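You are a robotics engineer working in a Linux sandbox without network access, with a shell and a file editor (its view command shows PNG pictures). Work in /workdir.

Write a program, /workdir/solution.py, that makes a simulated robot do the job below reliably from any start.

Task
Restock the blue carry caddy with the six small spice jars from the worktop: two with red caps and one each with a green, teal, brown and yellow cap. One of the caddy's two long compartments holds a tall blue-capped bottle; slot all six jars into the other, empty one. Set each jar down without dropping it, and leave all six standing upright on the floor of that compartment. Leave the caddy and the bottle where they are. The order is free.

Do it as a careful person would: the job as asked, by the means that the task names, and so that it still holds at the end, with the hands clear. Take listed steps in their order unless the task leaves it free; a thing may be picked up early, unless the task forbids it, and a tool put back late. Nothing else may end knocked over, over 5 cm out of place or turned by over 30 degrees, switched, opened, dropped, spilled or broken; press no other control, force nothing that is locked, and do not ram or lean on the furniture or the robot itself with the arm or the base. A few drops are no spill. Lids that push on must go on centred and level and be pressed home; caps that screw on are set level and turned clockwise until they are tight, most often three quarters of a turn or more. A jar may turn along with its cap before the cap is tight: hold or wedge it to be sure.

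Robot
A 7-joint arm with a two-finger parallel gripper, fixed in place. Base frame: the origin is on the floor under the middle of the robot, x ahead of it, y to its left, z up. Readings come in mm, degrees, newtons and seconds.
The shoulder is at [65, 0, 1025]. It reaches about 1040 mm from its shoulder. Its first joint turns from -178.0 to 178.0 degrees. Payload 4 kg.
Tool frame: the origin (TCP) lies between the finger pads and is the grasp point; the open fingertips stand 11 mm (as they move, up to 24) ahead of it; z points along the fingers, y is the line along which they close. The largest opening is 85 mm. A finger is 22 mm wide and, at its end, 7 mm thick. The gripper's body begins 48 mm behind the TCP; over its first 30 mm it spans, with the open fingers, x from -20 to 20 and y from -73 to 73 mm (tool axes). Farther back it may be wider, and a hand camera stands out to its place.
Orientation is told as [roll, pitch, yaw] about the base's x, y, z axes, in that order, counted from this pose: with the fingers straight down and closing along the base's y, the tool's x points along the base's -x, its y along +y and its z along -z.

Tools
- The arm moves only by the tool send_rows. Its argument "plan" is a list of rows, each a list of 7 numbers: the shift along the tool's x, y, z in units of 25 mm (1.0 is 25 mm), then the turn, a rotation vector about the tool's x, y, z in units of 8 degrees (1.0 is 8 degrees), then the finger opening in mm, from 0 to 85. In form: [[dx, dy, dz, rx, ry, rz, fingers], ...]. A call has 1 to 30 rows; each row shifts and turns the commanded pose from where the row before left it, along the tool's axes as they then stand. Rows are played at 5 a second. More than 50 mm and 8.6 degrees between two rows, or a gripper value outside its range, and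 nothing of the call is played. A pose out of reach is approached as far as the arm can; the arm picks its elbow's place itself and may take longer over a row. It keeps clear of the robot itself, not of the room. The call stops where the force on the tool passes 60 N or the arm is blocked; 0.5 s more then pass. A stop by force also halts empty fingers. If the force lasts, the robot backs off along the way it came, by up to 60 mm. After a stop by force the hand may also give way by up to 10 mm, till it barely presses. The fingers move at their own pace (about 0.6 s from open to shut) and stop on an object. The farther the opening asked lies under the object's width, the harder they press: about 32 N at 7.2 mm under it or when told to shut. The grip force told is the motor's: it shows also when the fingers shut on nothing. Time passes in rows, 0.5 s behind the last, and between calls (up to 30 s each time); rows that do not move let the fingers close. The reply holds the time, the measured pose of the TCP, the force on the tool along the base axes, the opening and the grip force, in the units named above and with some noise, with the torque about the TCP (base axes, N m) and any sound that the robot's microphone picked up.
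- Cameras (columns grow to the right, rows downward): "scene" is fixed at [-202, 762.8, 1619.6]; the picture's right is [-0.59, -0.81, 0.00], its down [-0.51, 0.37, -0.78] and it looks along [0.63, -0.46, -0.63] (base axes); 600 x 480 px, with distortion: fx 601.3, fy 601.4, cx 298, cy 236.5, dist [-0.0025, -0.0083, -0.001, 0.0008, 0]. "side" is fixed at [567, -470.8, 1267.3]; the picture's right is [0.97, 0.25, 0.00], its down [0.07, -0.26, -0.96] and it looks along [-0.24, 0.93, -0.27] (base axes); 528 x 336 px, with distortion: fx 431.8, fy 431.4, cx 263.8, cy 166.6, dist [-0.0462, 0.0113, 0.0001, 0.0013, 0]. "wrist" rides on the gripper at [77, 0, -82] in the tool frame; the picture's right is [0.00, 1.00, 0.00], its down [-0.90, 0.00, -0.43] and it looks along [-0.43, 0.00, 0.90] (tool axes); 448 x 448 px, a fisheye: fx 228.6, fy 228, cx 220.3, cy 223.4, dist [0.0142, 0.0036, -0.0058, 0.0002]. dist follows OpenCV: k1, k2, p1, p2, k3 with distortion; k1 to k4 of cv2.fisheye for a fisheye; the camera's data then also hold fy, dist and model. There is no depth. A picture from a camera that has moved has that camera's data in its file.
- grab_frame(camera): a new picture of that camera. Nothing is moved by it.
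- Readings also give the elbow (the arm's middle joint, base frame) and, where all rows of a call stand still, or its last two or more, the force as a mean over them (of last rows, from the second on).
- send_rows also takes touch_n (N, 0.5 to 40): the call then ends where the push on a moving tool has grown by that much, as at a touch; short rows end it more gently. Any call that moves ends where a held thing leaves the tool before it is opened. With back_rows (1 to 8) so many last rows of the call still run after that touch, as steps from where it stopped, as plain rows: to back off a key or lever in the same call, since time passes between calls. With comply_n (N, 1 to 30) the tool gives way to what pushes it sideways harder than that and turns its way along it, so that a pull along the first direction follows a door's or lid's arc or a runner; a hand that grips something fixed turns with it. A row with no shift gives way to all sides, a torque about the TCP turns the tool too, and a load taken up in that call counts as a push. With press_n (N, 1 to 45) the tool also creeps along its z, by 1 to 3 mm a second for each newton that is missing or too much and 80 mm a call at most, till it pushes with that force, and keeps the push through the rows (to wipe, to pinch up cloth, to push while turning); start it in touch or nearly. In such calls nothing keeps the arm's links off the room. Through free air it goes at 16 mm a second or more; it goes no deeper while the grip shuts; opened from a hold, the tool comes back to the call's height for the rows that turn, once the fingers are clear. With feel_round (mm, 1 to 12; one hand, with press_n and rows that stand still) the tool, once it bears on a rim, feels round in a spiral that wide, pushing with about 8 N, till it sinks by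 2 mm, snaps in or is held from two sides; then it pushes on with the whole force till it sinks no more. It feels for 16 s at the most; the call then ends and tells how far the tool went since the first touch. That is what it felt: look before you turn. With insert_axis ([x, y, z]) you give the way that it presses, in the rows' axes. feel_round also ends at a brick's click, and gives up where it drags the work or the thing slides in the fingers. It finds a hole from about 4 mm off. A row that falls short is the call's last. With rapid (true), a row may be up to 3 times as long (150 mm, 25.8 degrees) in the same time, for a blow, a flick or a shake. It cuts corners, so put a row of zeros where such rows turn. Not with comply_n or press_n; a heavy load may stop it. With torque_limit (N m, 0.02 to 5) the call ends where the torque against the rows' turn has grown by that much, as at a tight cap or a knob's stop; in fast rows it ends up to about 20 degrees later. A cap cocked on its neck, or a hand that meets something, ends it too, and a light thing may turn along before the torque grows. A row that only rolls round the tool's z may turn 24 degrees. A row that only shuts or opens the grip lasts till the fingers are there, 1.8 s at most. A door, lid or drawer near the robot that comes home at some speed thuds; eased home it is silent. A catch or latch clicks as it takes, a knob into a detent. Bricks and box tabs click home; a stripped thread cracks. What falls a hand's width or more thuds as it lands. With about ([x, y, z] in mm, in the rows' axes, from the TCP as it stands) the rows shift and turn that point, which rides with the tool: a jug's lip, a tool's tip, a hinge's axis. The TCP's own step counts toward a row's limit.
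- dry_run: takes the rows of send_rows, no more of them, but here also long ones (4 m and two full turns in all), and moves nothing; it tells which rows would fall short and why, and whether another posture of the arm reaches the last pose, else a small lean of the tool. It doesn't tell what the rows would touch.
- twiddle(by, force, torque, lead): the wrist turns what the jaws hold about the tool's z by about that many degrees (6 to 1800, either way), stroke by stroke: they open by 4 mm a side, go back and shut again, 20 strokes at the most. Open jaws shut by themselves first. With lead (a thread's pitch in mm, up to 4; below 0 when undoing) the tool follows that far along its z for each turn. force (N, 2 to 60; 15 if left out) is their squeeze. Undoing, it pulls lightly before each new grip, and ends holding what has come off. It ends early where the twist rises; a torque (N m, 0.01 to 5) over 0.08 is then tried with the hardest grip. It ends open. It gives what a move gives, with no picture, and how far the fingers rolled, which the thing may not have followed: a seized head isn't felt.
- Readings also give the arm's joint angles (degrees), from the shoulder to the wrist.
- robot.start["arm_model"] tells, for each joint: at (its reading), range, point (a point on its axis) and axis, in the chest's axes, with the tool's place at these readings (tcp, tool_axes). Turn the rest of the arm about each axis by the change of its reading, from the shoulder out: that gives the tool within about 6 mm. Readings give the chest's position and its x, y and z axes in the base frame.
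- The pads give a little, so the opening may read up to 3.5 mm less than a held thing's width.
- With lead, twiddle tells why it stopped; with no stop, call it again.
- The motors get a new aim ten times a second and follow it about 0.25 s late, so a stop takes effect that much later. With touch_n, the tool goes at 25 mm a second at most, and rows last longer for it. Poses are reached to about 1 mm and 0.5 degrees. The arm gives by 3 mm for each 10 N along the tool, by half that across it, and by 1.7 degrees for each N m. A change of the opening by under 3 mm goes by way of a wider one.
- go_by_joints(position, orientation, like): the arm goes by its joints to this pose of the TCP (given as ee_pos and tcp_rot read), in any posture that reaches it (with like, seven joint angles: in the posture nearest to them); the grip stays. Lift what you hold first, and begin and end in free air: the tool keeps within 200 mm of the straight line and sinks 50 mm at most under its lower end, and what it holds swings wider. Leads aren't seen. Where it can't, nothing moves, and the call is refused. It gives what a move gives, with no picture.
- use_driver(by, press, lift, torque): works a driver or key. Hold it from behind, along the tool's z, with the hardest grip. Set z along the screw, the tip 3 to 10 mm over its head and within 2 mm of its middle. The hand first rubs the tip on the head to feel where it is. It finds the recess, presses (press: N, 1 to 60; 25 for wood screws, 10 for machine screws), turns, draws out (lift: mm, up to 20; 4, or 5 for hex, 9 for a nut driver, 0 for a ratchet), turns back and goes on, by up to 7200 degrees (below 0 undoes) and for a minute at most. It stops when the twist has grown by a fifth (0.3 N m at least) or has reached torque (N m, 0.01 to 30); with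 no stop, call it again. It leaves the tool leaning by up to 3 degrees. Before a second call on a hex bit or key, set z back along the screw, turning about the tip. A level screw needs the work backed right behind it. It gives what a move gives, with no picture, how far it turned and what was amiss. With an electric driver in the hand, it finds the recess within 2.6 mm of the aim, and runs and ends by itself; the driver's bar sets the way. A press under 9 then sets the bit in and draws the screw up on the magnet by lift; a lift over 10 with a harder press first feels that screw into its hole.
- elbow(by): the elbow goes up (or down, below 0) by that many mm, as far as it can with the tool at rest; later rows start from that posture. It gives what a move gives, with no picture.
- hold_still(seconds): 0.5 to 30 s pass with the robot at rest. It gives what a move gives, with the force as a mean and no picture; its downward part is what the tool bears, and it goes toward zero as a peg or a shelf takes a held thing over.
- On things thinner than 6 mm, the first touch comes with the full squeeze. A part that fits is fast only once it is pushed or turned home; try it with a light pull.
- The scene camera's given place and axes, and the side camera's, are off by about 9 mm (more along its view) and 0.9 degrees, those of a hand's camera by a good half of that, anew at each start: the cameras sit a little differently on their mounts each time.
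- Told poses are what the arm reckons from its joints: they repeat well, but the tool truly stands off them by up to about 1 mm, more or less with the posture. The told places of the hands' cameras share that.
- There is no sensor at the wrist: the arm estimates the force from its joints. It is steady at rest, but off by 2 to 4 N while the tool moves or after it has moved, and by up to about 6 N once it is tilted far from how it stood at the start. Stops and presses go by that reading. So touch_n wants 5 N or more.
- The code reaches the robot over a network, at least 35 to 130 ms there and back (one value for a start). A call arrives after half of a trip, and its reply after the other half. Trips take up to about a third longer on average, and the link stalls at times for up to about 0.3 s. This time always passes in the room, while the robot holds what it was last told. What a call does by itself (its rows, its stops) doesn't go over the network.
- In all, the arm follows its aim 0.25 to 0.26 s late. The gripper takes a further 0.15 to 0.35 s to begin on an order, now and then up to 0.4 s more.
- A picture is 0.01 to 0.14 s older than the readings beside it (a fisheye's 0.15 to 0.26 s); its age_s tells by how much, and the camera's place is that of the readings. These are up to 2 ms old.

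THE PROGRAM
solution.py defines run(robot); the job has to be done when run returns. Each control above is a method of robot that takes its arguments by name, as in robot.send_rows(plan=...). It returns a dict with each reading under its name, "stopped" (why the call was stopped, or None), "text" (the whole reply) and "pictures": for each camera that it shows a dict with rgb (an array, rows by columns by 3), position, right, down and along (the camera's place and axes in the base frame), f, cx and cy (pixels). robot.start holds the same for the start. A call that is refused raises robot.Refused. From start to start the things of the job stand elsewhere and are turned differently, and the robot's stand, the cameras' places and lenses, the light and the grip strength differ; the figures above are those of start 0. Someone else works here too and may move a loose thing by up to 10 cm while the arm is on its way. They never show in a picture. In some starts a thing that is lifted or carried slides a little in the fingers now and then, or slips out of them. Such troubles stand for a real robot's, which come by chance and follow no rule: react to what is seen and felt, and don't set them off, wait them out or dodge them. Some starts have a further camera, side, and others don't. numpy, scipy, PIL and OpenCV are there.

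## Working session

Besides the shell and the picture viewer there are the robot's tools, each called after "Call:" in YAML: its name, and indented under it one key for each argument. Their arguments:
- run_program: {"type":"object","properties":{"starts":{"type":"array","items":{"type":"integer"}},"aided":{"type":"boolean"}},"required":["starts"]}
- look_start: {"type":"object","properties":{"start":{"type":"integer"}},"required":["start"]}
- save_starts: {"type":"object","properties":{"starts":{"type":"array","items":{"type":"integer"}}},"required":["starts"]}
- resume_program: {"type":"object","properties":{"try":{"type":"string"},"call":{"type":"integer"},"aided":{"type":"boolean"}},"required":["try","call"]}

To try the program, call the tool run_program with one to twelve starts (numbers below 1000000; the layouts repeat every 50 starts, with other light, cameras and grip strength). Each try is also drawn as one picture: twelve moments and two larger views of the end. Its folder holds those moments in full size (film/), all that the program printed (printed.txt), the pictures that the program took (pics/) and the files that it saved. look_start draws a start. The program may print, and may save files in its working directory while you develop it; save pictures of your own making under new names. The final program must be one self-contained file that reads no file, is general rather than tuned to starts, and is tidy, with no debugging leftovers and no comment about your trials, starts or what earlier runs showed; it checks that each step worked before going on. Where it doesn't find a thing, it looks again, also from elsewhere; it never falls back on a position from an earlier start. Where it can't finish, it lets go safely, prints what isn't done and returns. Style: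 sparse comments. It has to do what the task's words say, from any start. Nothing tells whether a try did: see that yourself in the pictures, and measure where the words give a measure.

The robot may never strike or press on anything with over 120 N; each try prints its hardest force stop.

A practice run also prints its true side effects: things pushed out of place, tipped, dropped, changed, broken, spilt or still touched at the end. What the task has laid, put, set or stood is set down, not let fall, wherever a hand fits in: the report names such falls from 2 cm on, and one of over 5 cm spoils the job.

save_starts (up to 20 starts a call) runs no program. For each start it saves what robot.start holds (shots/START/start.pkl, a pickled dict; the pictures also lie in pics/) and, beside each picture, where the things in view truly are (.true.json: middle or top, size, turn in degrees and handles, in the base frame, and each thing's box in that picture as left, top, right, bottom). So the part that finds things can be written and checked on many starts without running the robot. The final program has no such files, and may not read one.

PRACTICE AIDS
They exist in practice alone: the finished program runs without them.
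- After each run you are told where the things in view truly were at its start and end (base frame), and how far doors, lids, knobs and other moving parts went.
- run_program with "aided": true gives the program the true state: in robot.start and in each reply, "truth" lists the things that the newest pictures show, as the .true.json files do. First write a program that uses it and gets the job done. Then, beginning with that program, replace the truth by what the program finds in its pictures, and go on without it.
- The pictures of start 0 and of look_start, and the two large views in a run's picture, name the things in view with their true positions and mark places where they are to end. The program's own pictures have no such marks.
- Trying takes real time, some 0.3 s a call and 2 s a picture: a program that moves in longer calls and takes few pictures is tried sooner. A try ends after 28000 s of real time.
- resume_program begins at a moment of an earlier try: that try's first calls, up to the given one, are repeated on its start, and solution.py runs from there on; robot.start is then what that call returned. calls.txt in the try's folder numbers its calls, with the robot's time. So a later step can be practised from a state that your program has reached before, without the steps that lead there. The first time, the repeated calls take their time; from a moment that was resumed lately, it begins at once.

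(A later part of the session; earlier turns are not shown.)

View /workdir/v/a.png

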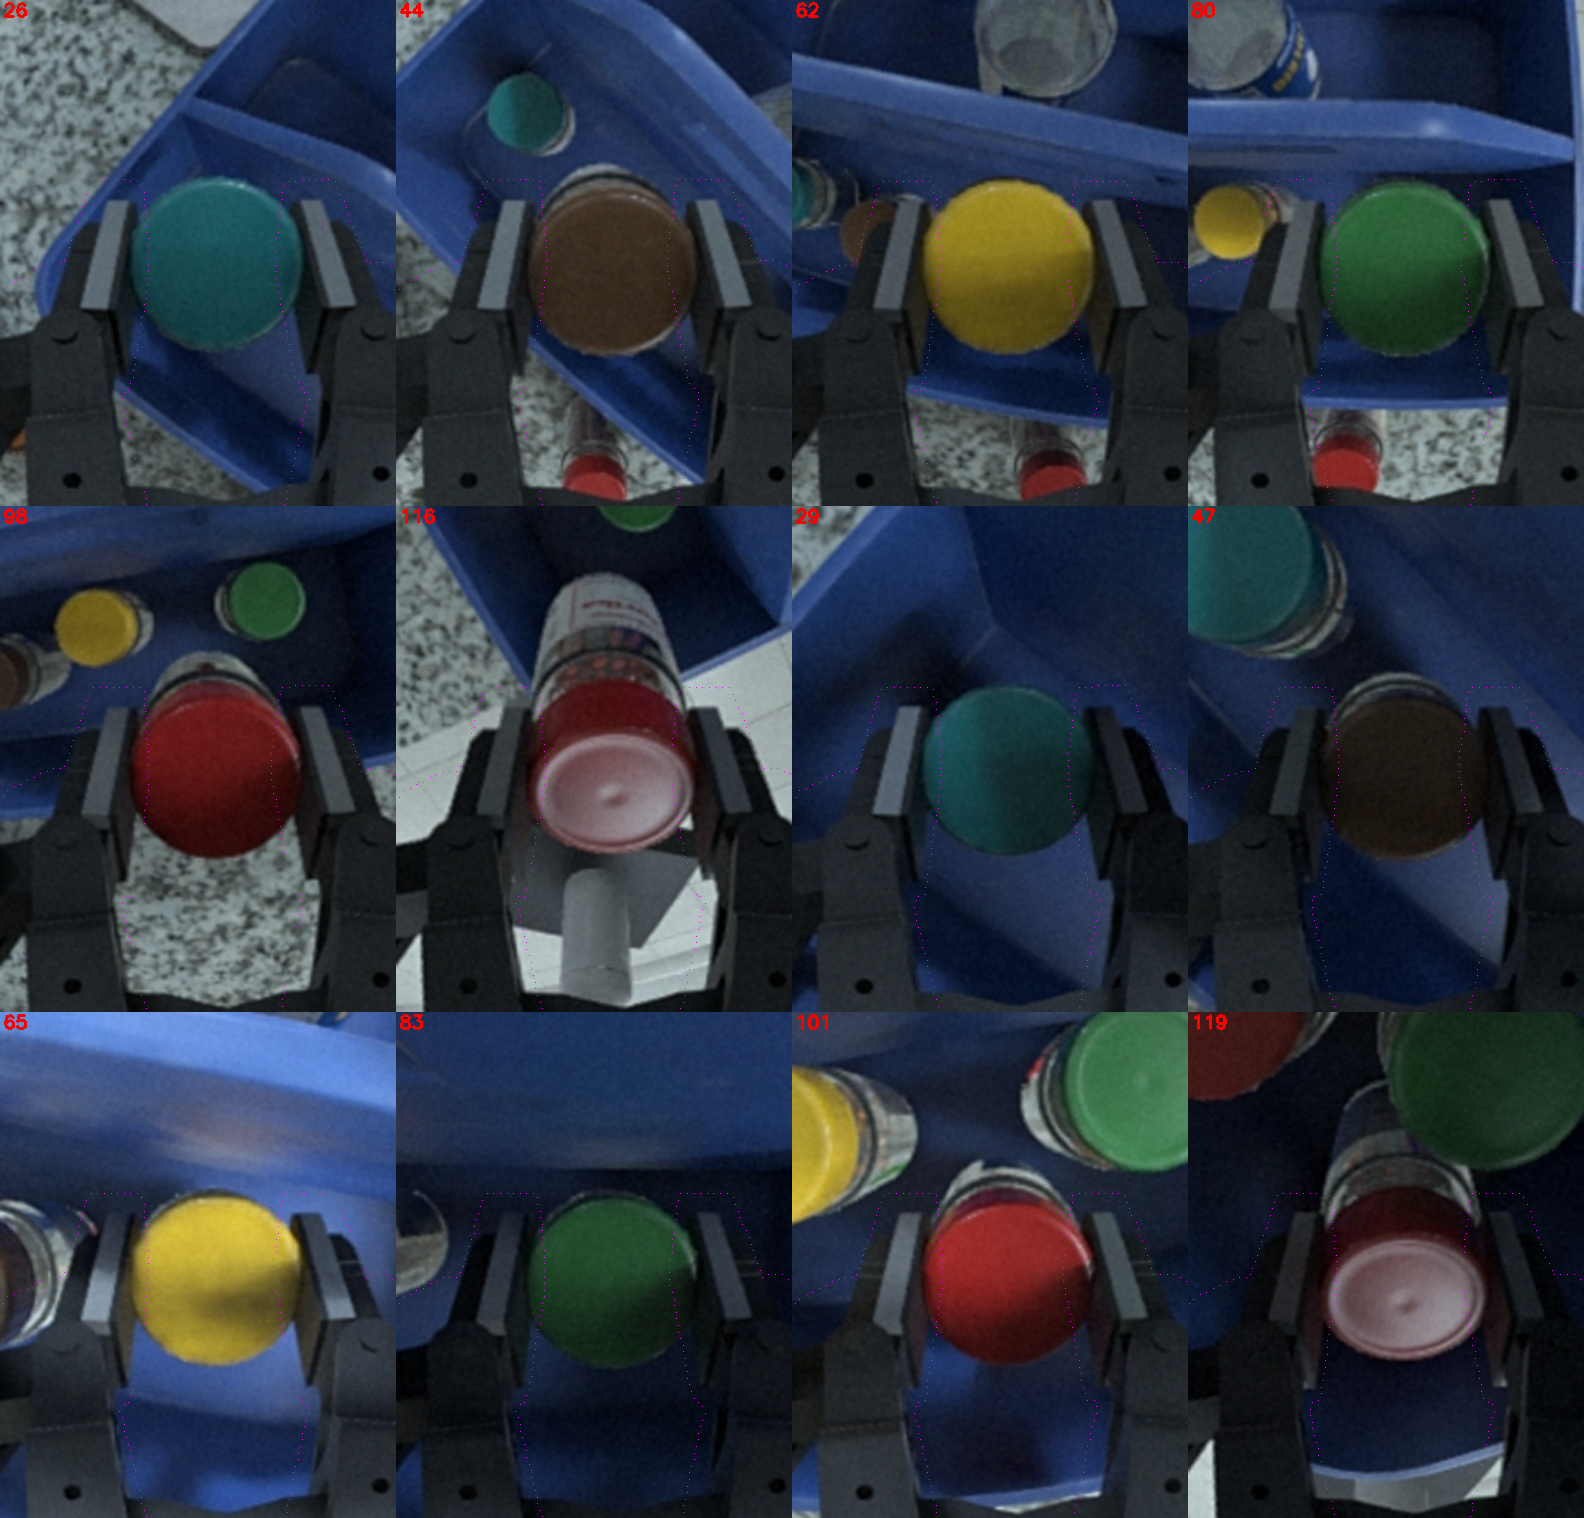

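View /workdir/v/b.png

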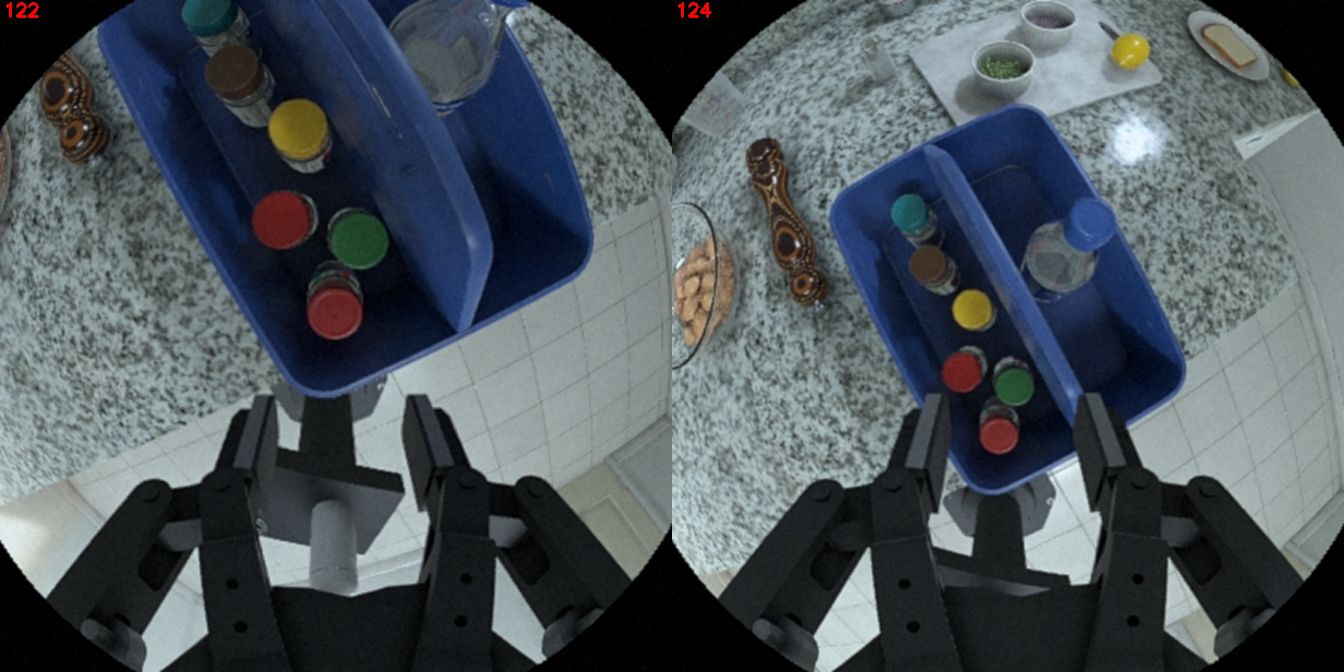

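Call:
run_program:
  starts: [0,1,2,3,4,5,6,7]
  aided: true

```text
start 0: the program ran to its end; ended at 221 s after 124 calls; force stops 0; side effects: none; picture: runs/007_start0/film.png
truly, at the start (base frame, mm): spice jar middle [470.0, 475.0, 960.0], turned 30.0 degrees; spice jar middle [476.0, 394.0, 960.0], turned 44.0 degrees; spice jar middle [407.0, 525.0, 960.0], turned -20.0 degrees; spice jar middle [295.0, 502.0, 960.0], turned -13.0 degrees; spice jar middle [347.0, 428.0, 960.0], turned -133.0 degrees; spice jar middle [279.0, 670.0, 960.0], turned -68.0 degrees; lid middle [295.0, 502.0, 1004.0], turned -13.0 degrees; lid middle [347.0, 428.0, 1004.0], turned -133.0 degrees; lid middle [279.0, 670.0, 1004.0], turned -68.0 degrees
truly, at the end (base frame, mm): spice jar middle [660.0, 260.0, 964.0], turned -101.0 degrees; spice jar middle [598.0, 199.0, 964.0], turned -17.0 degrees; spice jar middle [691.0, 315.0, 964.0], turned -12.0 degrees; spice jar middle [596.0, 253.0, 964.0], turned -158.0 degrees; spice jar middle [543.0, 201.0, 964.0], turned -173.0 degrees; spice jar middle [738.0, 354.0, 964.0], turned -150.0 degrees; lid middle [727.0, 192.0, 1141.0], turned -45.0 degrees; lid middle [598.0, 199.0, 1008.0], turned -17.0 degrees; lid middle [596.0, 253.0, 1008.0], turned -158.0 degrees; lid middle [660.0, 260.0, 1008.0], turned -101.0 degrees; lid middle [543.0, 201.0, 1008.0], turned -173.0 degrees; vinegar bottle middle [727.0, 192.0, 1030.0], turned -45.0 degrees; lid middle [691.0, 315.0, 1008.0], turned -12.0 degrees; carry caddy middle [686.0, 234.0, 1015.0], turned 45.0 degrees; lid middle [738.0, 354.0, 1008.0], turned -150.0 degrees; grind nut of the pepper mill middle [606.0, 465.0, 941.0], turned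 to 135.0 degrees (shut 0.0, open 270.0)
truly, parts that move: grind nut of the pepper mill turns from 0 (shut) to 270 (open) degrees: 135 at the start, 135 to 135 on the way, 135 at the end; head of the pepper mill turns from 0 (shut) to 360 (open) degrees: -0 at the start, -0 to -0 on the way, -0 at the end; base unit drawer slides from 0 (shut) to 475 (open) mm: 0 at the start, 0 to 0 on the way, 0 at the end; second top base unit drawer slides from 0 (shut) to 475 (open) mm: 0 at the start, 0 to 0 on the way, 0 at the end
21, 48) 40
  in hand [ 0.2  0.5 -2.6] [0. 0. 1.] 0.46 38.8
  in hand [ 0.2  0.7 -3.3] [0. 0. 1.] 0.43 38.8
  in hand [ 0.4 -0.1 -0.7] [-0.02  0.01  1.  ] 0.54 38.8
  caddy [120.6  46.9   0. ] (121, 48) 0.66 (np.float64(0.6615384615384615), 65)
  touch True [-1.  -0.3  0.4] [2.2, 2.0, 1.0]
  in hand [ 0.5 -0.1 -0.8] [-0.02  0.01  1.  ] 0.75 38.8
  stands True [120.8  48.3 107. ]
teal [ 408.7  523.9 1012.8] (60, 54) 30
  in hand [-4.8  0.3 -4.5] [-0.3   0.02  0.95] 0.55 39.2
  in hand [-6.1  0.4 -3.5] [-0.44  0.03  0.9 ] 0.48 38.8
  in hand [-1.1 -0.1 -3. ] [-0.06 -0.01  1.  ] 0.48 38.8
  caddy [59.6 53.4  0. ] (60, 54) 0.86 (np.float64(0.8554216867469879), 83)
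  touch True [-0.5  0.3  0. ] [0.8, 0.7, -0.5]
  in hand [-0.8 -0.1  0.1] [-0.06 -0.    1.  ] 0.41 38.8
  stands True [ 60.   53.8 107. ]
red [ 471.3  473.1 1012.8] (-1, 38) 35
  in hand [-0.   0.2 -3.6] [-0.01  0.11  0.99] 0.36 38.8
  in hand [-0.   0.  -2.7] [-0.01  0.11  0.99] 0.43 38.8
  in hand [ 0.7 -0.5 -0.8] [ 0.08 -0.06  0.99] 0.43 38.8
  caddy [-0.6 36.7  0. ] (-1, 38) 0.64 (np.float64(0.6385542168674698), 83)
  touch True [1.  0.4 0.7] [2.7, 1.0, 1.1]
  in hand [ 0.1 -0.1 -3.3] [ 0.08 -0.06  1.  ] 0.44 38.8
  stands True [ -1.   36.8 107. ]
green [ 476.9  393.  1012.8] (-88, 38) 35
  in hand [-0.4 -0.1 -2.2] [0.11 0.04 0.99] 0.5 38.8
  in hand [ 0.1  0.  -0. ] [0.1  0.04 0.99] 0.44 38.8
  in hand [-0.1  0.1 -1.9] [ 0.08 -0.06  1.  ] 0.43 38.8
  caddy [-89.3  37.6   0. ] (-88, 38) 0.59 (np.float64(0.5930232558139535), 86)
  touch True [-0.1  0.2 -0. ] [2.1, 2.0, 1.5]
  in hand [-1.1  0.9 -4.1] [ 0.05 -0.04  1.  ] 0.41 38.8
  stands True [-88.6  38.3 107. ]
brown [ 297.8  501.6 1012.8] (-51, 77) 20
  in hand [ 0.1 -1.5  3.6] [ 0.02 -0.2   0.98] 0.62 38.8
  in hand [ 0.  -0.5  4. ] [ 0.01 -0.15  0.99] 0.62 38.8
  in hand [-1.7  2.   3.9] [-0.18  0.22  0.96] 0.57 38.8
  caddy [-52.9  76.5   0. ] (-51, 77) 0.59 (np.float64(0.5894736842105263), 95)
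  touch True [-0.1  0.6  0.4] [2.5, 1.2, 1.4]
  in hand [-6.6  7.9 -6.1] [-0.24  0.3   0.92] 0.62 38.8
  stands True [-51.   77.9 107. ]
yellow [ 348.5  427.4 1012.8] (-126, 76) 5
  in hand [ 0.9  1.3 -0.4] [0.09 0.13 0.99] 0.83 38.8
  in hand [ 0.5  0.7 -1.2] [0.08 0.12 0.99] 0.77 38.8
  in hand [ 0.6  0.2 -0.5] [0.08 0.02 1.  ] 0.83 38.8
  caddy [-127.9   76.3    0. ] (-126, 76) 0.77 (np.float64(0.7727272727272727), 66)
  touch True [0.2 1.2 0.1] [0.3, 1.5, 1.4]
  in hand [ 1.   0.3 -0.8] [0.18 0.04 0.98] 0.74 38.8
  stands False [-126.   76.  107.]

start 1: the program ran to its end; ended at 192 s after 107 calls; force stops 0; side effects: none; picture: runs/007_start1/film.png
truly, at the start (base frame, mm): spice jar middle [421.0, 208.0, 960.0], turned -54.0 degrees; caddy top [644.0, 204.0, 914.0], turned 45.0 degrees; spice jar middle [573.0, 361.0, 960.0], turned -49.0 degrees; spice jar middle [249.0, 431.0, 960.0], turned -36.0 degrees; spice jar middle [411.0, 306.0, 960.0], turned 104.0 degrees; spice jar middle [211.0, 509.0, 960.0], turned -122.0 degrees; spice jar middle [313.0, 540.0, 960.0], turned 123.0 degrees; lid middle [249.0, 431.0, 1004.0], turned -36.0 degrees; lid middle [211.0, 509.0, 1004.0], turned -122.0 degrees; lid middle [411.0, 306.0, 1004.0], turned 104.0 degrees; lid middle [421.0, 208.0, 1004.0], turned -54.0 degrees; lid middle [313.0, 540.0, 1004.0], turned 123.0 degrees; lid middle [573.0, 361.0, 1004.0], turned -49.0 degrees; base unit drawer middle [415.0, 486.0, 780.0], slid to 0.0 (shut 0.0, open 475.0)
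truly, at the end (base frame, mm): spice jar middle [421.0, 208.0, 960.0], turned -54.0 degrees; caddy top [644.0, 204.0, 914.0], turned 45.0 degrees; spice jar middle [738.0, 284.0, 964.0], turned -92.0 degrees; spice jar middle [596.0, 129.0, 964.0], turned -89.0 degrees; spice jar middle [598.0, 181.0, 964.0], turned 60.0 degrees; spice jar middle [661.0, 190.0, 964.0], turned 93.0 degrees; spice jar middle [690.0, 244.0, 964.0], turned 57.0 degrees; lid middle [421.0, 208.0, 1004.0], turned -54.0 degrees; lid middle [598.0, 181.0, 1008.0], turned 60.0 degrees; lid middle [596.0, 129.0, 1008.0], turned -89.0 degrees; lid middle [661.0, 190.0, 1008.0], turned 93.0 degrees; lid middle [690.0, 244.0, 1008.0], turned 57.0 degrees; lid middle [727.0, 122.0, 1141.0], turned -45.0 degrees; carry caddy middle [686.0, 163.0, 1015.0], turned 45.0 degrees; grind nut of the pepper mill middle [606.0, 394.0, 941.0], turned to 135.0 degrees (shut 0.0, open 270.0); vinegar bottle middle [727.0, 122.0, 1030.0], turned -45.0 degrees
truly, parts that move: base unit drawer slides from 0 (shut) to 475 (open) mm: 0 at the start, 0 to 0 on the way, 0 at the end; grind nut of the pepper mill turns from 0 (shut) to 270 (open) degrees: 135 at the start, 135 to 135 on the way, 135 at the end; head of the pepper mill turns from 0 (shut) to 360 (open) degrees: -0 at the start, -0 to -0 on the way, -0 at the end
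found 6 jars and the caddy at [687. 163. 909.]
green [ 573.6  360.9 1012. ] (121, 48) 35
  in hand [0.2 0.1 1.7] [-0.05 -0.04  1.  ] 0.81 38.9
  in hand [0.4 0.3 2.6] [-0.11 -0.08  0.99] 0.42 38.9
  in hand [-0.1  0.   5.7] [-0.17  0.02  0.99] 0.41 38.9
  caddy [120.2  47.6   0. ] (121, 48) 0.61 (np.float64(0.6111111111111112), 72)
  touch True [-0.2  1.4 -0.1] [-0.7, -2.4, 1.0]
  in hand [-0.4  0.   0.4] [-0.03  0.    1.  ] 0.89 38.9
  stands True [122.2  48.5 107. ]
red [ 313.5  539.7 1012. ] (60, 54) 25
  in hand [1.4 2.9 2.4] [0.12 0.26 0.96] 0.73 38.9
  in hand [1.6 3.3 2.2] [0.14 0.29 0.95] 0.92 38.9
  in hand [ 2.4 -0.1  4.5] [0.1  0.   0.99] 0.84 38.9
  caddy [59.2 54.5  0. ] (60, 54) 0.74 (np.float64(0.7411764705882353), 85)
  touch True [-0.4  0.3  0.1] [-0.1, -1.2, 0.4]
  in hand [ 0.9 -0.   8.5] [ 0.27 -0.    0.96] 0.48 38.9
  stands True [ 59.8  54.7 107. ]
yellow [ 211.5  509.9 1012. ] (-1, 38) 35
  in hand [-0.9  2.4  6.2] [-0.11  0.3   0.95] 0.17 38.9
  in hand [-0.2  0.4  5.7] [ 0.06 -0.15  0.99] 0.31 38.9
  in hand [ 3.2 -2.3 12.9] [ 0.11 -0.09  0.99] 0.38 38.9
  caddy [-0.7 37.5  0. ] (-1, 38) 0.73 (np.float64(0.7349397590361446), 83)
  touch True [0.9 0.3 0.1] [-1.6, -2.3, 1.4]
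  in hand [ 1.9 -1.3  6.9] [ 0.27 -0.2   0.94] 0.12 38.9
  stands True [  0.5  37.1 107. ]
teal [ 250.1  431.6 1012. ] (-88, 38) 35
  in hand [-0.3 -0.   0.4] [-0.08 -0.01  1.  ] 0.62 38.9
  in hand [ 0.4  0.  -1.7] [0.14 0.01 0.99] 0.86 38.9
  in hand [ 0.9 -0.9  4.4] [ 0.11 -0.11  0.99] 0.48 38.9
  caddy [-88.5  38.1   0. ] (-88, 38) 0.85 (np.float64(0.8470588235294118), 85)
  touch True [-0.6  0.7  0.4] [-0.7, -3.9, 0.8]
  in hand [ 0.8 -0.9 10.6] [-0.12  0.13  0.98] 0.38 38.9
  stands True [-88.3  39.9 107. ]
brown [ 411.   306.3 1012. ] (-51, 77) 20
  in hand [ 5.9 -1.2  7.2] [ 0.19 -0.04  0.98] 0.72 38.9
  in hand [ 4.5 -0.9  5.4] [ 0.12 -0.02  0.99] 0.78 38.9
  in hand [-4.9  7.2 -7. ] [-0.18  0.26  0.95] 0.62 38.9
  caddy [-52.5  76.4   0. ] (-51, 77) 0.66 (np.float64(0.6559139784946236), 93)
  touch True [0.8 0.  0.1] [-0.8, -2.0, 1.0]
  in hand [ 3.6 -5.4  8.6] [ 0.07 -0.12  0.99] 0.96 38.9
  stands True [-50.3  75.2 107. ]
red [ 421.7  208.6 1012. ] (-126, 76) 5
not done: the red jar is not in sight

start 2: the program ran to its end; ended at 229 s after 124 calls; force stops 0; side effects: none; picture: runs/007_start2/film.png
truly, at the start (base frame, mm): spice jar middle [462.0, -16.0, 960.0], turned 99.0 degrees; spice jar middle [547.0, -48.0, 960.0], turned -42.0 degrees; spice jar middle [593.0, 333.0, 960.0], turned -175.0 degrees; spice jar middle [375.0, 152.0, 960.0], turned -65.0 degrees; spice jar middle [434.0, 327.0, 960.0], turned -159.0 degrees; spice jar middle [605.0, 418.0, 960.0], turned 166.0 degrees; lid middle [434.0, 327.0, 1004.0], turned -159.0 degrees; lid middle [375.0, 152.0, 1004.0], turned -65.0 degrees; lid middle [593.0, 333.0, 1004.0], turned -175.0 degrees; lid middle [605.0, 418.0, 1004.0], turned 166.0 degrees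; lid middle [462.0, -16.0, 1004.0], turned 99.0 degrees; lid middle [547.0, -48.0, 1004.0], turned -42.0 degrees
truly, at the end (base frame, mm): spice jar middle [500.0, -192.0, 964.0], turned 145.0 degrees; spice jar middle [464.0, -232.0, 964.0], turned -74.0 degrees; spice jar middle [611.0, -216.0, 964.0], turned 110.0 degrees; spice jar middle [427.0, -193.0, 964.0], turned 1.0 degrees; spice jar middle [551.0, -234.0, 964.0], turned 134.0 degrees; spice jar middle [672.0, -224.0, 964.0], turned 41.0 degrees; lid middle [550.0, -329.0, 1141.0], turned -90.0 degrees; lid middle [551.0, -234.0, 1008.0], turned 134.0 degrees; lid middle [464.0, -232.0, 1008.0], turned -74.0 degrees; lid middle [500.0, -192.0, 1008.0], turned 145.0 degrees; vinegar bottle middle [550.0, -329.0, 1030.0], turned -90.0 degrees; lid middle [611.0, -216.0, 1008.0], turned 110.0 degrees; lid middle [427.0, -193.0, 1008.0], turned 1.0 degrees; carry caddy middle [550.0, -270.0, 1015.0], turned 0.0 degrees; lid middle [672.0, -224.0, 1008.0], turned 41.0 degrees; grind nut of the pepper mill middle [657.0, -50.0, 941.0], turned to 135.0 degrees (shut 0.0, open 270.0)
truly, parts that move: grind nut of the pepper mill turns from 0 (shut) to 270 (open) degrees: 135 at the start, 135 to 135 on the way, 135 at the end; head of the pepper mill turns from 0 (shut) to 360 (open) degrees: -0 at the start, -0 to -0 on the way, -0 at the end; base unit drawer slides from 0 (shut) to 475 (open) mm: 0 at the start, 0 to 0 on the way, 0 at the end; top base unit drawer slides from 0 (shut) to 475 (open) mm: 0 at the start, 0 to 0 on the way, 0 at the end
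in hand [1.5 2.6 4.1] [0.14 0.24 0.96] 0.85 38.6
  in hand [1.3 2.3 3.3] [0.21 0.36 0.91] 0.64 38.6
  in hand [ 1.2 -2.6  4.4] [ 0.11 -0.25  0.96] 0.85 38.6
  caddy [119.8  48.3   0. ] (121, 48) 0.77 (np.float64(0.7733333333333333), 75)
  touch True [-0.3 -0.1 -0.9] [-1.3, -0.7, -1.6]
  in hand [ 0.1 -0.3  0.6] [ 0.02 -0.03  1.  ] 0.63 38.6
  stands True [121.1  47.1 107. ]
teal [ 592.8  332.9 1011.9] (60, 54) 25
  in hand [ 6.2  4.  31.2] [0.6  0.37 0.71] 0.17 38.2
  in hand [0.3 0.2 0.7] [0.27 0.16 0.95] 0.23 38.2
  in hand [ 1.7 -1.7  1.5] [ 0.1  -0.11  0.99] 0.74 38.2
  caddy [59.4 53.2  0. ] (60, 54) 0.67 (np.float64(0.6746987951807228), 83)
  touch True [-0.3 -0.2  0.2] [0.2, -0.9, -2.0]
  in hand [ 3.3 -3.2 16.3] [-0.18  0.16  0.97] 0.26 38.2
  stands True [ 59.7  54.4 107. ]
yellow [ 434.   327.  1011.9] (-1, 38) 35
  in hand [ 1.2 -0.3  5.5] [-0.06  0.01  1.  ] 0.46 38.6
  in hand [ 3.7 -0.8 11.8] [ 0.17 -0.04  0.98] 0.33 38.6
  in hand [ 0.3 -1.2  4.4] [ 0.06 -0.25  0.97] 0.58 38.6
  caddy [-0.7 37.6  0. ] (-1, 38) 0.68 (np.float64(0.6790123456790124), 81)
  touch True [ 0.6 -0.4 -0.2] [1.0, 0.6, -0.4]
  in hand [ 0.6 -3.1 11.9] [ 0.04 -0.16  0.99] 0.38 38.6
  stands True [-1.00e-01  3.71e+01  1.07e+02]
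green [ 547.1  -48.  1011.9] (-88, 38) 35
  in hand [ 0.3 -0.5  2.4] [ 0.14 -0.23  0.96] 0.65 38.6
  in hand [ 0.7 -1.1  6.1] [-0.01  0.01  1.  ] 0.44 38.6
  in hand [0.  0.7 4.1] [0.   0.14 0.99] 0.56 38.6
  caddy [-86.3  37.2   0. ] (-88, 38) 0.67 (np.float64(0.6746987951807228), 83)
  touch True [ 0.8 -0.1  0.2] [-1.6, 1.3, -1.7]
  in hand [-0.   0.7 -1.8] [-0.   -0.07  1.  ] 0.63 38.6
  stands True [-87.3  38.2 107. ]
red [ 462.2  -16.  1011.9] (-51, 77) 0
  in hand [ 0.7 -0.   0.4] [ 0.1 -0.   1. ] 0.96 38.2
  in hand [ 0.7 -0.   2. ] [-0.04  0.    1.  ] 1.0 38.2
  in hand [-0. -0. -0.] [0.03 0.03 1.  ] 1.0 38.2
  caddy [-50.3  76.7   0. ] (-51, 77) 0.71 (np.float64(0.7058823529411765), 68)
  touch True [-0.4  0.2  0. ] [-0.8, 1.1, -1.3]
  in hand [0.7 0.7 0.5] [0.05 0.06 1.  ] 0.64 38.2
  stands False [-51.  77. 107.]
brown [ 376.2  152.2 1011.9] (-126, 76) 5
  in hand [0.1 0.8 0.6] [0.   0.06 1.  ] 0.8 38.6
  in hand [-0.7 -9.3  3.2] [-0.06 -0.73  0.68] 0.54 38.6
  in hand [-1.5  0.8  0.3] [-0.13  0.06  0.99] 0.59 38.6
  caddy [-128.3   76.9    0. ] (-126, 76) 0.65 (np.float64(0.6461538461538462), 65)
  touch True [ 0.7 -0.4  0.1] [1.0, 1.4, 1.2]
  in hand [-12.8   6.9  -9.6] [-0.27  0.13  0.96] 0.35 38.6
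  stands False [-126.   76.  107.]

start 3: the program ran to its end; ended at 222 s after 124 calls; force stops 0; side effects: none; picture: runs/007_start3/film.png
truly, at the start (base frame, mm): spice jar middle [382.0, 379.0, 960.0], turned -133.0 degrees; caddy top [574.0, 275.0, 914.0], turned 45.0 degrees; spice jar middle [455.0, 337.0, 960.0], turned -33.0 degrees; spice jar middle [188.0, 612.0, 960.0], turned -145.0 degrees; spice jar middle [320.0, 431.0, 960.0], turned 6.0 degrees; spice jar middle [89.0, 528.0, 960.0], turned -82.0 degrees; spice jar middle [423.0, 500.0, 960.0], turned 71.0 degrees; lid middle [382.0, 379.0, 1004.0], turned -133.0 degrees; lid middle [320.0, 431.0, 1004.0], turned 6.0 degrees; lid middle [455.0, 337.0, 1004.0], turned -33.0 degrees; lid middle [423.0, 500.0, 1004.0], turned 71.0 degrees; lid middle [89.0, 528.0, 1004.0], turned -82.0 degrees; lid middle [188.0, 612.0, 1004.0], turned -145.0 degrees; grind nut of the pepper mill middle [535.0, 465.0, 941.0], turned to 135.0 degrees (shut 0.0, open 270.0); lid middle [656.0, 192.0, 1141.0], turned -45.0 degrees; carry caddy middle [615.0, 234.0, 1015.0], turned 45.0 degrees
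truly, at the end (base frame, mm): spice jar middle [473.0, 198.0, 964.0], turned -164.0 degrees; caddy top [574.0, 275.0, 914.0], turned 45.0 degrees; spice jar middle [527.0, 199.0, 964.0], turned -58.0 degrees; spice jar middle [667.0, 356.0, 964.0], turned 129.0 degrees; spice jar middle [524.0, 253.0, 964.0], turned -2.0 degrees; spice jar middle [589.0, 260.0, 964.0], turned -157.0 degrees; spice jar middle [621.0, 315.0, 964.0], turned 17.0 degrees; lid middle [656.0, 192.0, 1141.0], turned -45.0 degrees; lid middle [589.0, 260.0, 1008.0], turned -157.0 degrees; lid middle [527.0, 199.0, 1008.0], turned -58.0 degrees; lid middle [524.0, 253.0, 1008.0], turned -2.0 degrees; vinegar bottle middle [656.0, 192.0, 1030.0], turned -45.0 degrees; lid middle [621.0, 315.0, 1008.0], turned 17.0 degrees; lid middle [473.0, 198.0, 1008.0], turned -164.0 degrees; carry caddy middle [615.0, 234.0, 1015.0], turned 45.0 degrees; lid middle [667.0, 356.0, 1008.0], turned 129.0 degrees
truly, parts that move: grind nut of the pepper mill turns from 0 (shut) to 270 (open) degrees: 135 at the start, 135 to 135 on the way, 135 at the end; head of the pepper mill turns from 0 (shut) to 360 (open) degrees: -0 at the start, -0 to -0 on the way, -0 at the end; base unit drawer slides from 0 (shut) to 475 (open) mm: 0 at the start, 0 to 0 on the way, 0 at the end
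3 1011.4] (121, 48) 30
  in hand [0.2 0.8 0.6] [0.04 0.21 0.98] 0.64 38.9
  in hand [ 0.2  1.  -0.5] [0.04 0.2  0.98] 0.89 38.9
  in hand [0.1 0.  2.4] [ 0.03 -0.    1.  ] 0.93 38.9
  caddy [120.2  47.5   0. ] (121, 48) 0.61 (np.float64(0.6103896103896104), 77)
  touch True [0.5 0.7 0.3] [1.4, 1.4, 3.0]
  in hand [ 0.2 -0.   0.7] [ 0.11 -0.02  0.99] 0.89 38.9
  stands True [122.5  49.3 107. ]
red [ 423.5  499.7 1011.4] (60, 54) 25
  in hand [-1.3 -1.8  0.7] [-0.12 -0.16  0.98] 0.73 38.9
  in hand [0.  0.  1.7] [-0.02 -0.03  1.  ] 0.83 38.9
  in hand [-0.4  0.   0.9] [-0.06 -0.    1.  ] 0.73 38.9
  caddy [59.5 53.3  0. ] (60, 54) 0.84 (np.float64(0.8352941176470589), 85)
  touch True [ 0.6  0.  -0.2] [0.3, 0.1, 2.8]
  in hand [-7.9  0.  -6.7] [-0.29  0.01  0.96] 0.84 38.9
  stands True [ 60.6  53.8 107. ]
yellow [  89.1  527.6 1011.4] (-1, 38) 35
  in hand [0.4 0.3 0.5] [0.08 0.07 0.99] 1.0 38.9
  in hand [ 0.4  0.4 -0. ] [0.1  0.08 0.99] 0.93 38.9
  in hand [ 0.2 -0.1  1.3] [ 0.1  -0.06  0.99] 1.0 38.9
  caddy [-1.  37.7  0. ] (-1, 38) 0.67 (np.float64(0.6666666666666666), 84)
  touch True [0.4 0.2 0. ] [1.9, 1.0, 4.2]
  in hand [-0.7  0.4  0.7] [-0.01  0.01  1.  ] 0.96 38.9
  stands True [ -0.4  37.9 107. ]
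green [ 455.5  336.4 1011.4] (-88, 38) 35
  in hand [ 0.1 -0.  -0.4] [ 0.13 -0.05  0.99] 1.0 38.9
  in hand [ 0.3 -0.1 -0.7] [ 0.13 -0.05  0.99] 0.96 38.9
  in hand [ 0.1 -0.1  0. ] [ 0.1  -0.1   0.99] 1.0 38.9
  caddy [-89.   37.3   0. ] (-88, 38) 0.59 (np.float64(0.5930232558139535), 86)
  touch True [0.4 0.3 0.1] [1.5, -0.3, 3.6]
  in hand [-0.7  0.6 -2.1] [ 0.06 -0.05  1.  ] 0.75 38.9
  stands True [-87.7  37.9 107. ]
brown [ 321.4  430.6 1011.4] (-51, 77) 0
  in hand [ 0.1 -0.5  1. ] [ 0.01 -0.06  1.  ] 0.97 38.9
  in hand [ 0.1 -1.2  0.9] [ 0.01 -0.08  1.  ] 0.97 38.9
  in hand [-0.  -1.1  0.3] [-0.   -0.03  1.  ] 0.97 38.9
  caddy [-49.7  76.5   0. ] (-51, 77) 0.9 (np.float64(0.8958333333333334), 48)
  touch True [-0.6 -0.4  0. ] [0.3, -0.7, 2.0]
  in hand [ 0.4 11.9  5.9] [0.01 0.25 0.97] 0.52 38.9
  stands False [-51.  77. 107.]
red [ 382.   378.6 1011.4] (-126, 76) 5
  in hand [0.3 0.3 0.5] [0.02 0.02 1.  ] 1.0 38.4
  in hand [0.3 0.3 1.8] [-0.03 -0.03  1.  ] 1.0 38.4
  in hand [-0.1 -0.   1.1] [-0.01 -0.    1.  ] 1.0 38.4
  caddy [-128.1   76.7    0. ] (-126, 76) 0.66 (np.float64(0.6615384615384615), 65)
  touch True [ 0.  -0.3  0. ] [0.7, -0.8, 0.4]
  in hand [-0.  -0.   2.1] [-0.02 -0.01  1.  ] 0.79 38.4
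  stands False [-126.   76.  107.]

start 4: the program ran to its end; ended at 242 s after 130 calls; force stops 0; side effects: none; picture: runs/007_start4/film.png
truly, at the start (base frame, mm): spice jar middle [362.0, 184.0, 960.0], turned -91.0 degrees; spice jar middle [348.0, 339.0, 960.0], turned -110.0 degrees; spice jar middle [413.0, 279.0, 960.0], turned -37.0 degrees; spice jar middle [278.0, 483.0, 960.0], turned -172.0 degrees; spice jar middle [155.0, 539.0, 960.0], turned -114.0 degrees; spice jar middle [191.0, 425.0, 960.0], turned -57.0 degrees; lid middle [191.0, 425.0, 1004.0], turned -57.0 degrees; lid middle [348.0, 339.0, 1004.0], turned -110.0 degrees; lid middle [278.0, 483.0, 1004.0], turned -172.0 degrees; lid middle [362.0, 184.0, 1004.0], turned -91.0 degrees; lid middle [413.0, 279.0, 1004.0], turned -37.0 degrees; lid middle [155.0, 539.0, 1004.0], turned -114.0 degrees; grind nut of the pepper mill middle [535.0, 394.0, 941.0], turned to 135.0 degrees (shut 0.0, open 270.0); head of the pepper mill middle [559.0, 418.0, 941.0], turned to -0.0 degrees (shut 0.0, open 360.0)
truly, at the end (base frame, mm): spice jar middle [471.0, 126.0, 964.0], turned 134.0 degrees; spice jar middle [523.0, 182.0, 964.0], turned -71.0 degrees; spice jar middle [587.0, 189.0, 964.0], turned -41.0 degrees; spice jar middle [619.0, 244.0, 964.0], turned 145.0 degrees; spice jar middle [667.0, 283.0, 964.0], turned 153.0 degrees; spice jar middle [524.0, 127.0, 964.0], turned -107.0 degrees; lid middle [657.0, 122.0, 1141.0], turned -45.0 degrees; lid middle [587.0, 189.0, 1008.0], turned -41.0 degrees; lid middle [523.0, 182.0, 1008.0], turned -71.0 degrees; lid middle [524.0, 127.0, 1008.0], turned -107.0 degrees; vinegar bottle middle [657.0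, 122.0, 1030.0], turned -45.0 degrees; lid middle [619.0, 244.0, 1008.0], turned 145.0 degrees; lid middle [471.0, 126.0, 1008.0], turned 134.0 degrees; carry caddy middle [615.0, 163.0, 1015.0], turned 45.0 degrees; lid middle [667.0, 283.0, 1008.0], turned 153.0 degrees; grind nut of the pepper mill middle [535.0, 394.0, 941.0], turned to 135.0 degrees (shut 0.0, open 270.0)
truly, parts that move: grind nut of the pepper mill turns from 0 (shut) to 270 (open) degrees: 135 at the start, 135 to 135 on the way, 135 at the end; head of the pepper mill turns from 0 (shut) to 360 (open) degrees: -0 at the start, -0 to -0 on the way, -0 at the end
llow [ 155.8  538.4 1011.8] (121, 48) 25
  in hand [0.2 1.5 2.3] [0.01 0.07 1.  ] 0.89 38.8
  in hand [0.2 1.3 2. ] [0.01 0.07 1.  ] 0.93 38.8
  in hand [ 2.8 -0.6  3.2] [ 0.28 -0.06  0.96] 0.85 38.8
  caddy [120.4  47.8   0. ] (121, 48) 0.65 (np.float64(0.6538461538461539), 78)
  touch True [0.3 0.6 0.1] [-1.4, 0.5, 0.3]
  in hand [ 1.6 -0.4  0.2] [ 0.49 -0.12  0.87] 0.56 38.8
  stands True [121.   49.1 107. ]
brown [ 277.5  482.2 1011.8] (60, 54) 25
  in hand [ 1.6  1.5 -0. ] [0.2  0.19 0.96] 0.63 38.8
  in hand [ 1.7  1.6 -0.1] [0.19 0.18 0.96] 0.41 38.8
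  in hand [2.8 0.1 1.9] [0.31 0.01 0.95] 0.73 38.8
  caddy [59.8 54.1  0. ] (60, 54) 0.9 (np.float64(0.9036144578313253), 83)
  touch True [-0.2 -0.   0.4] [-0.6, 0.3, 1.3]
  in hand [ 5.1  0.1 -6.5] [0.79 0.   0.62] 0.38 38.8
  stands True [ 61.   54.5 107. ]
teal [ 412.7  277.8 1011.8] (-1, 38) 35
  in hand [-0.1  0.1  0.2] [ 0.08 -0.04  1.  ] 0.89 38.8
  in hand [-0. -0. -1.] [ 0.07 -0.04  1.  ] 0.93 38.8
  in hand [ 0.  -0.   1.3] [ 0.06 -0.04  1.  ] 0.81 38.8
  caddy [-0.  36.4  0. ] (-1, 38) 0.69 (np.float64(0.691358024691358), 81)
  touch True [-0.2 -0.2 -0.1] [-2.6, 0.5, 1.2]
  in hand [ 0.3 -0.2  2.3] [ 0.09 -0.06  0.99] 0.48 38.8
  stands True [ -1.4  38.1 107. ]
red [ 191.8  425.  1011.8] (-88, 38) 35
  in hand [0.1 0.  0.1] [-0.02 -0.    1.  ] 1.0 38.8
  in hand [ 0.1  0.  -0.8] [0.06 0.01 1.  ] 1.0 38.8
  in hand [ 0.  -0.   2.3] [-0.07  0.07  1.  ] 0.92 38.8
  caddy [-88.   36.9   0. ] (-88, 38) 0.84 (np.float64(0.8352941176470589), 85)
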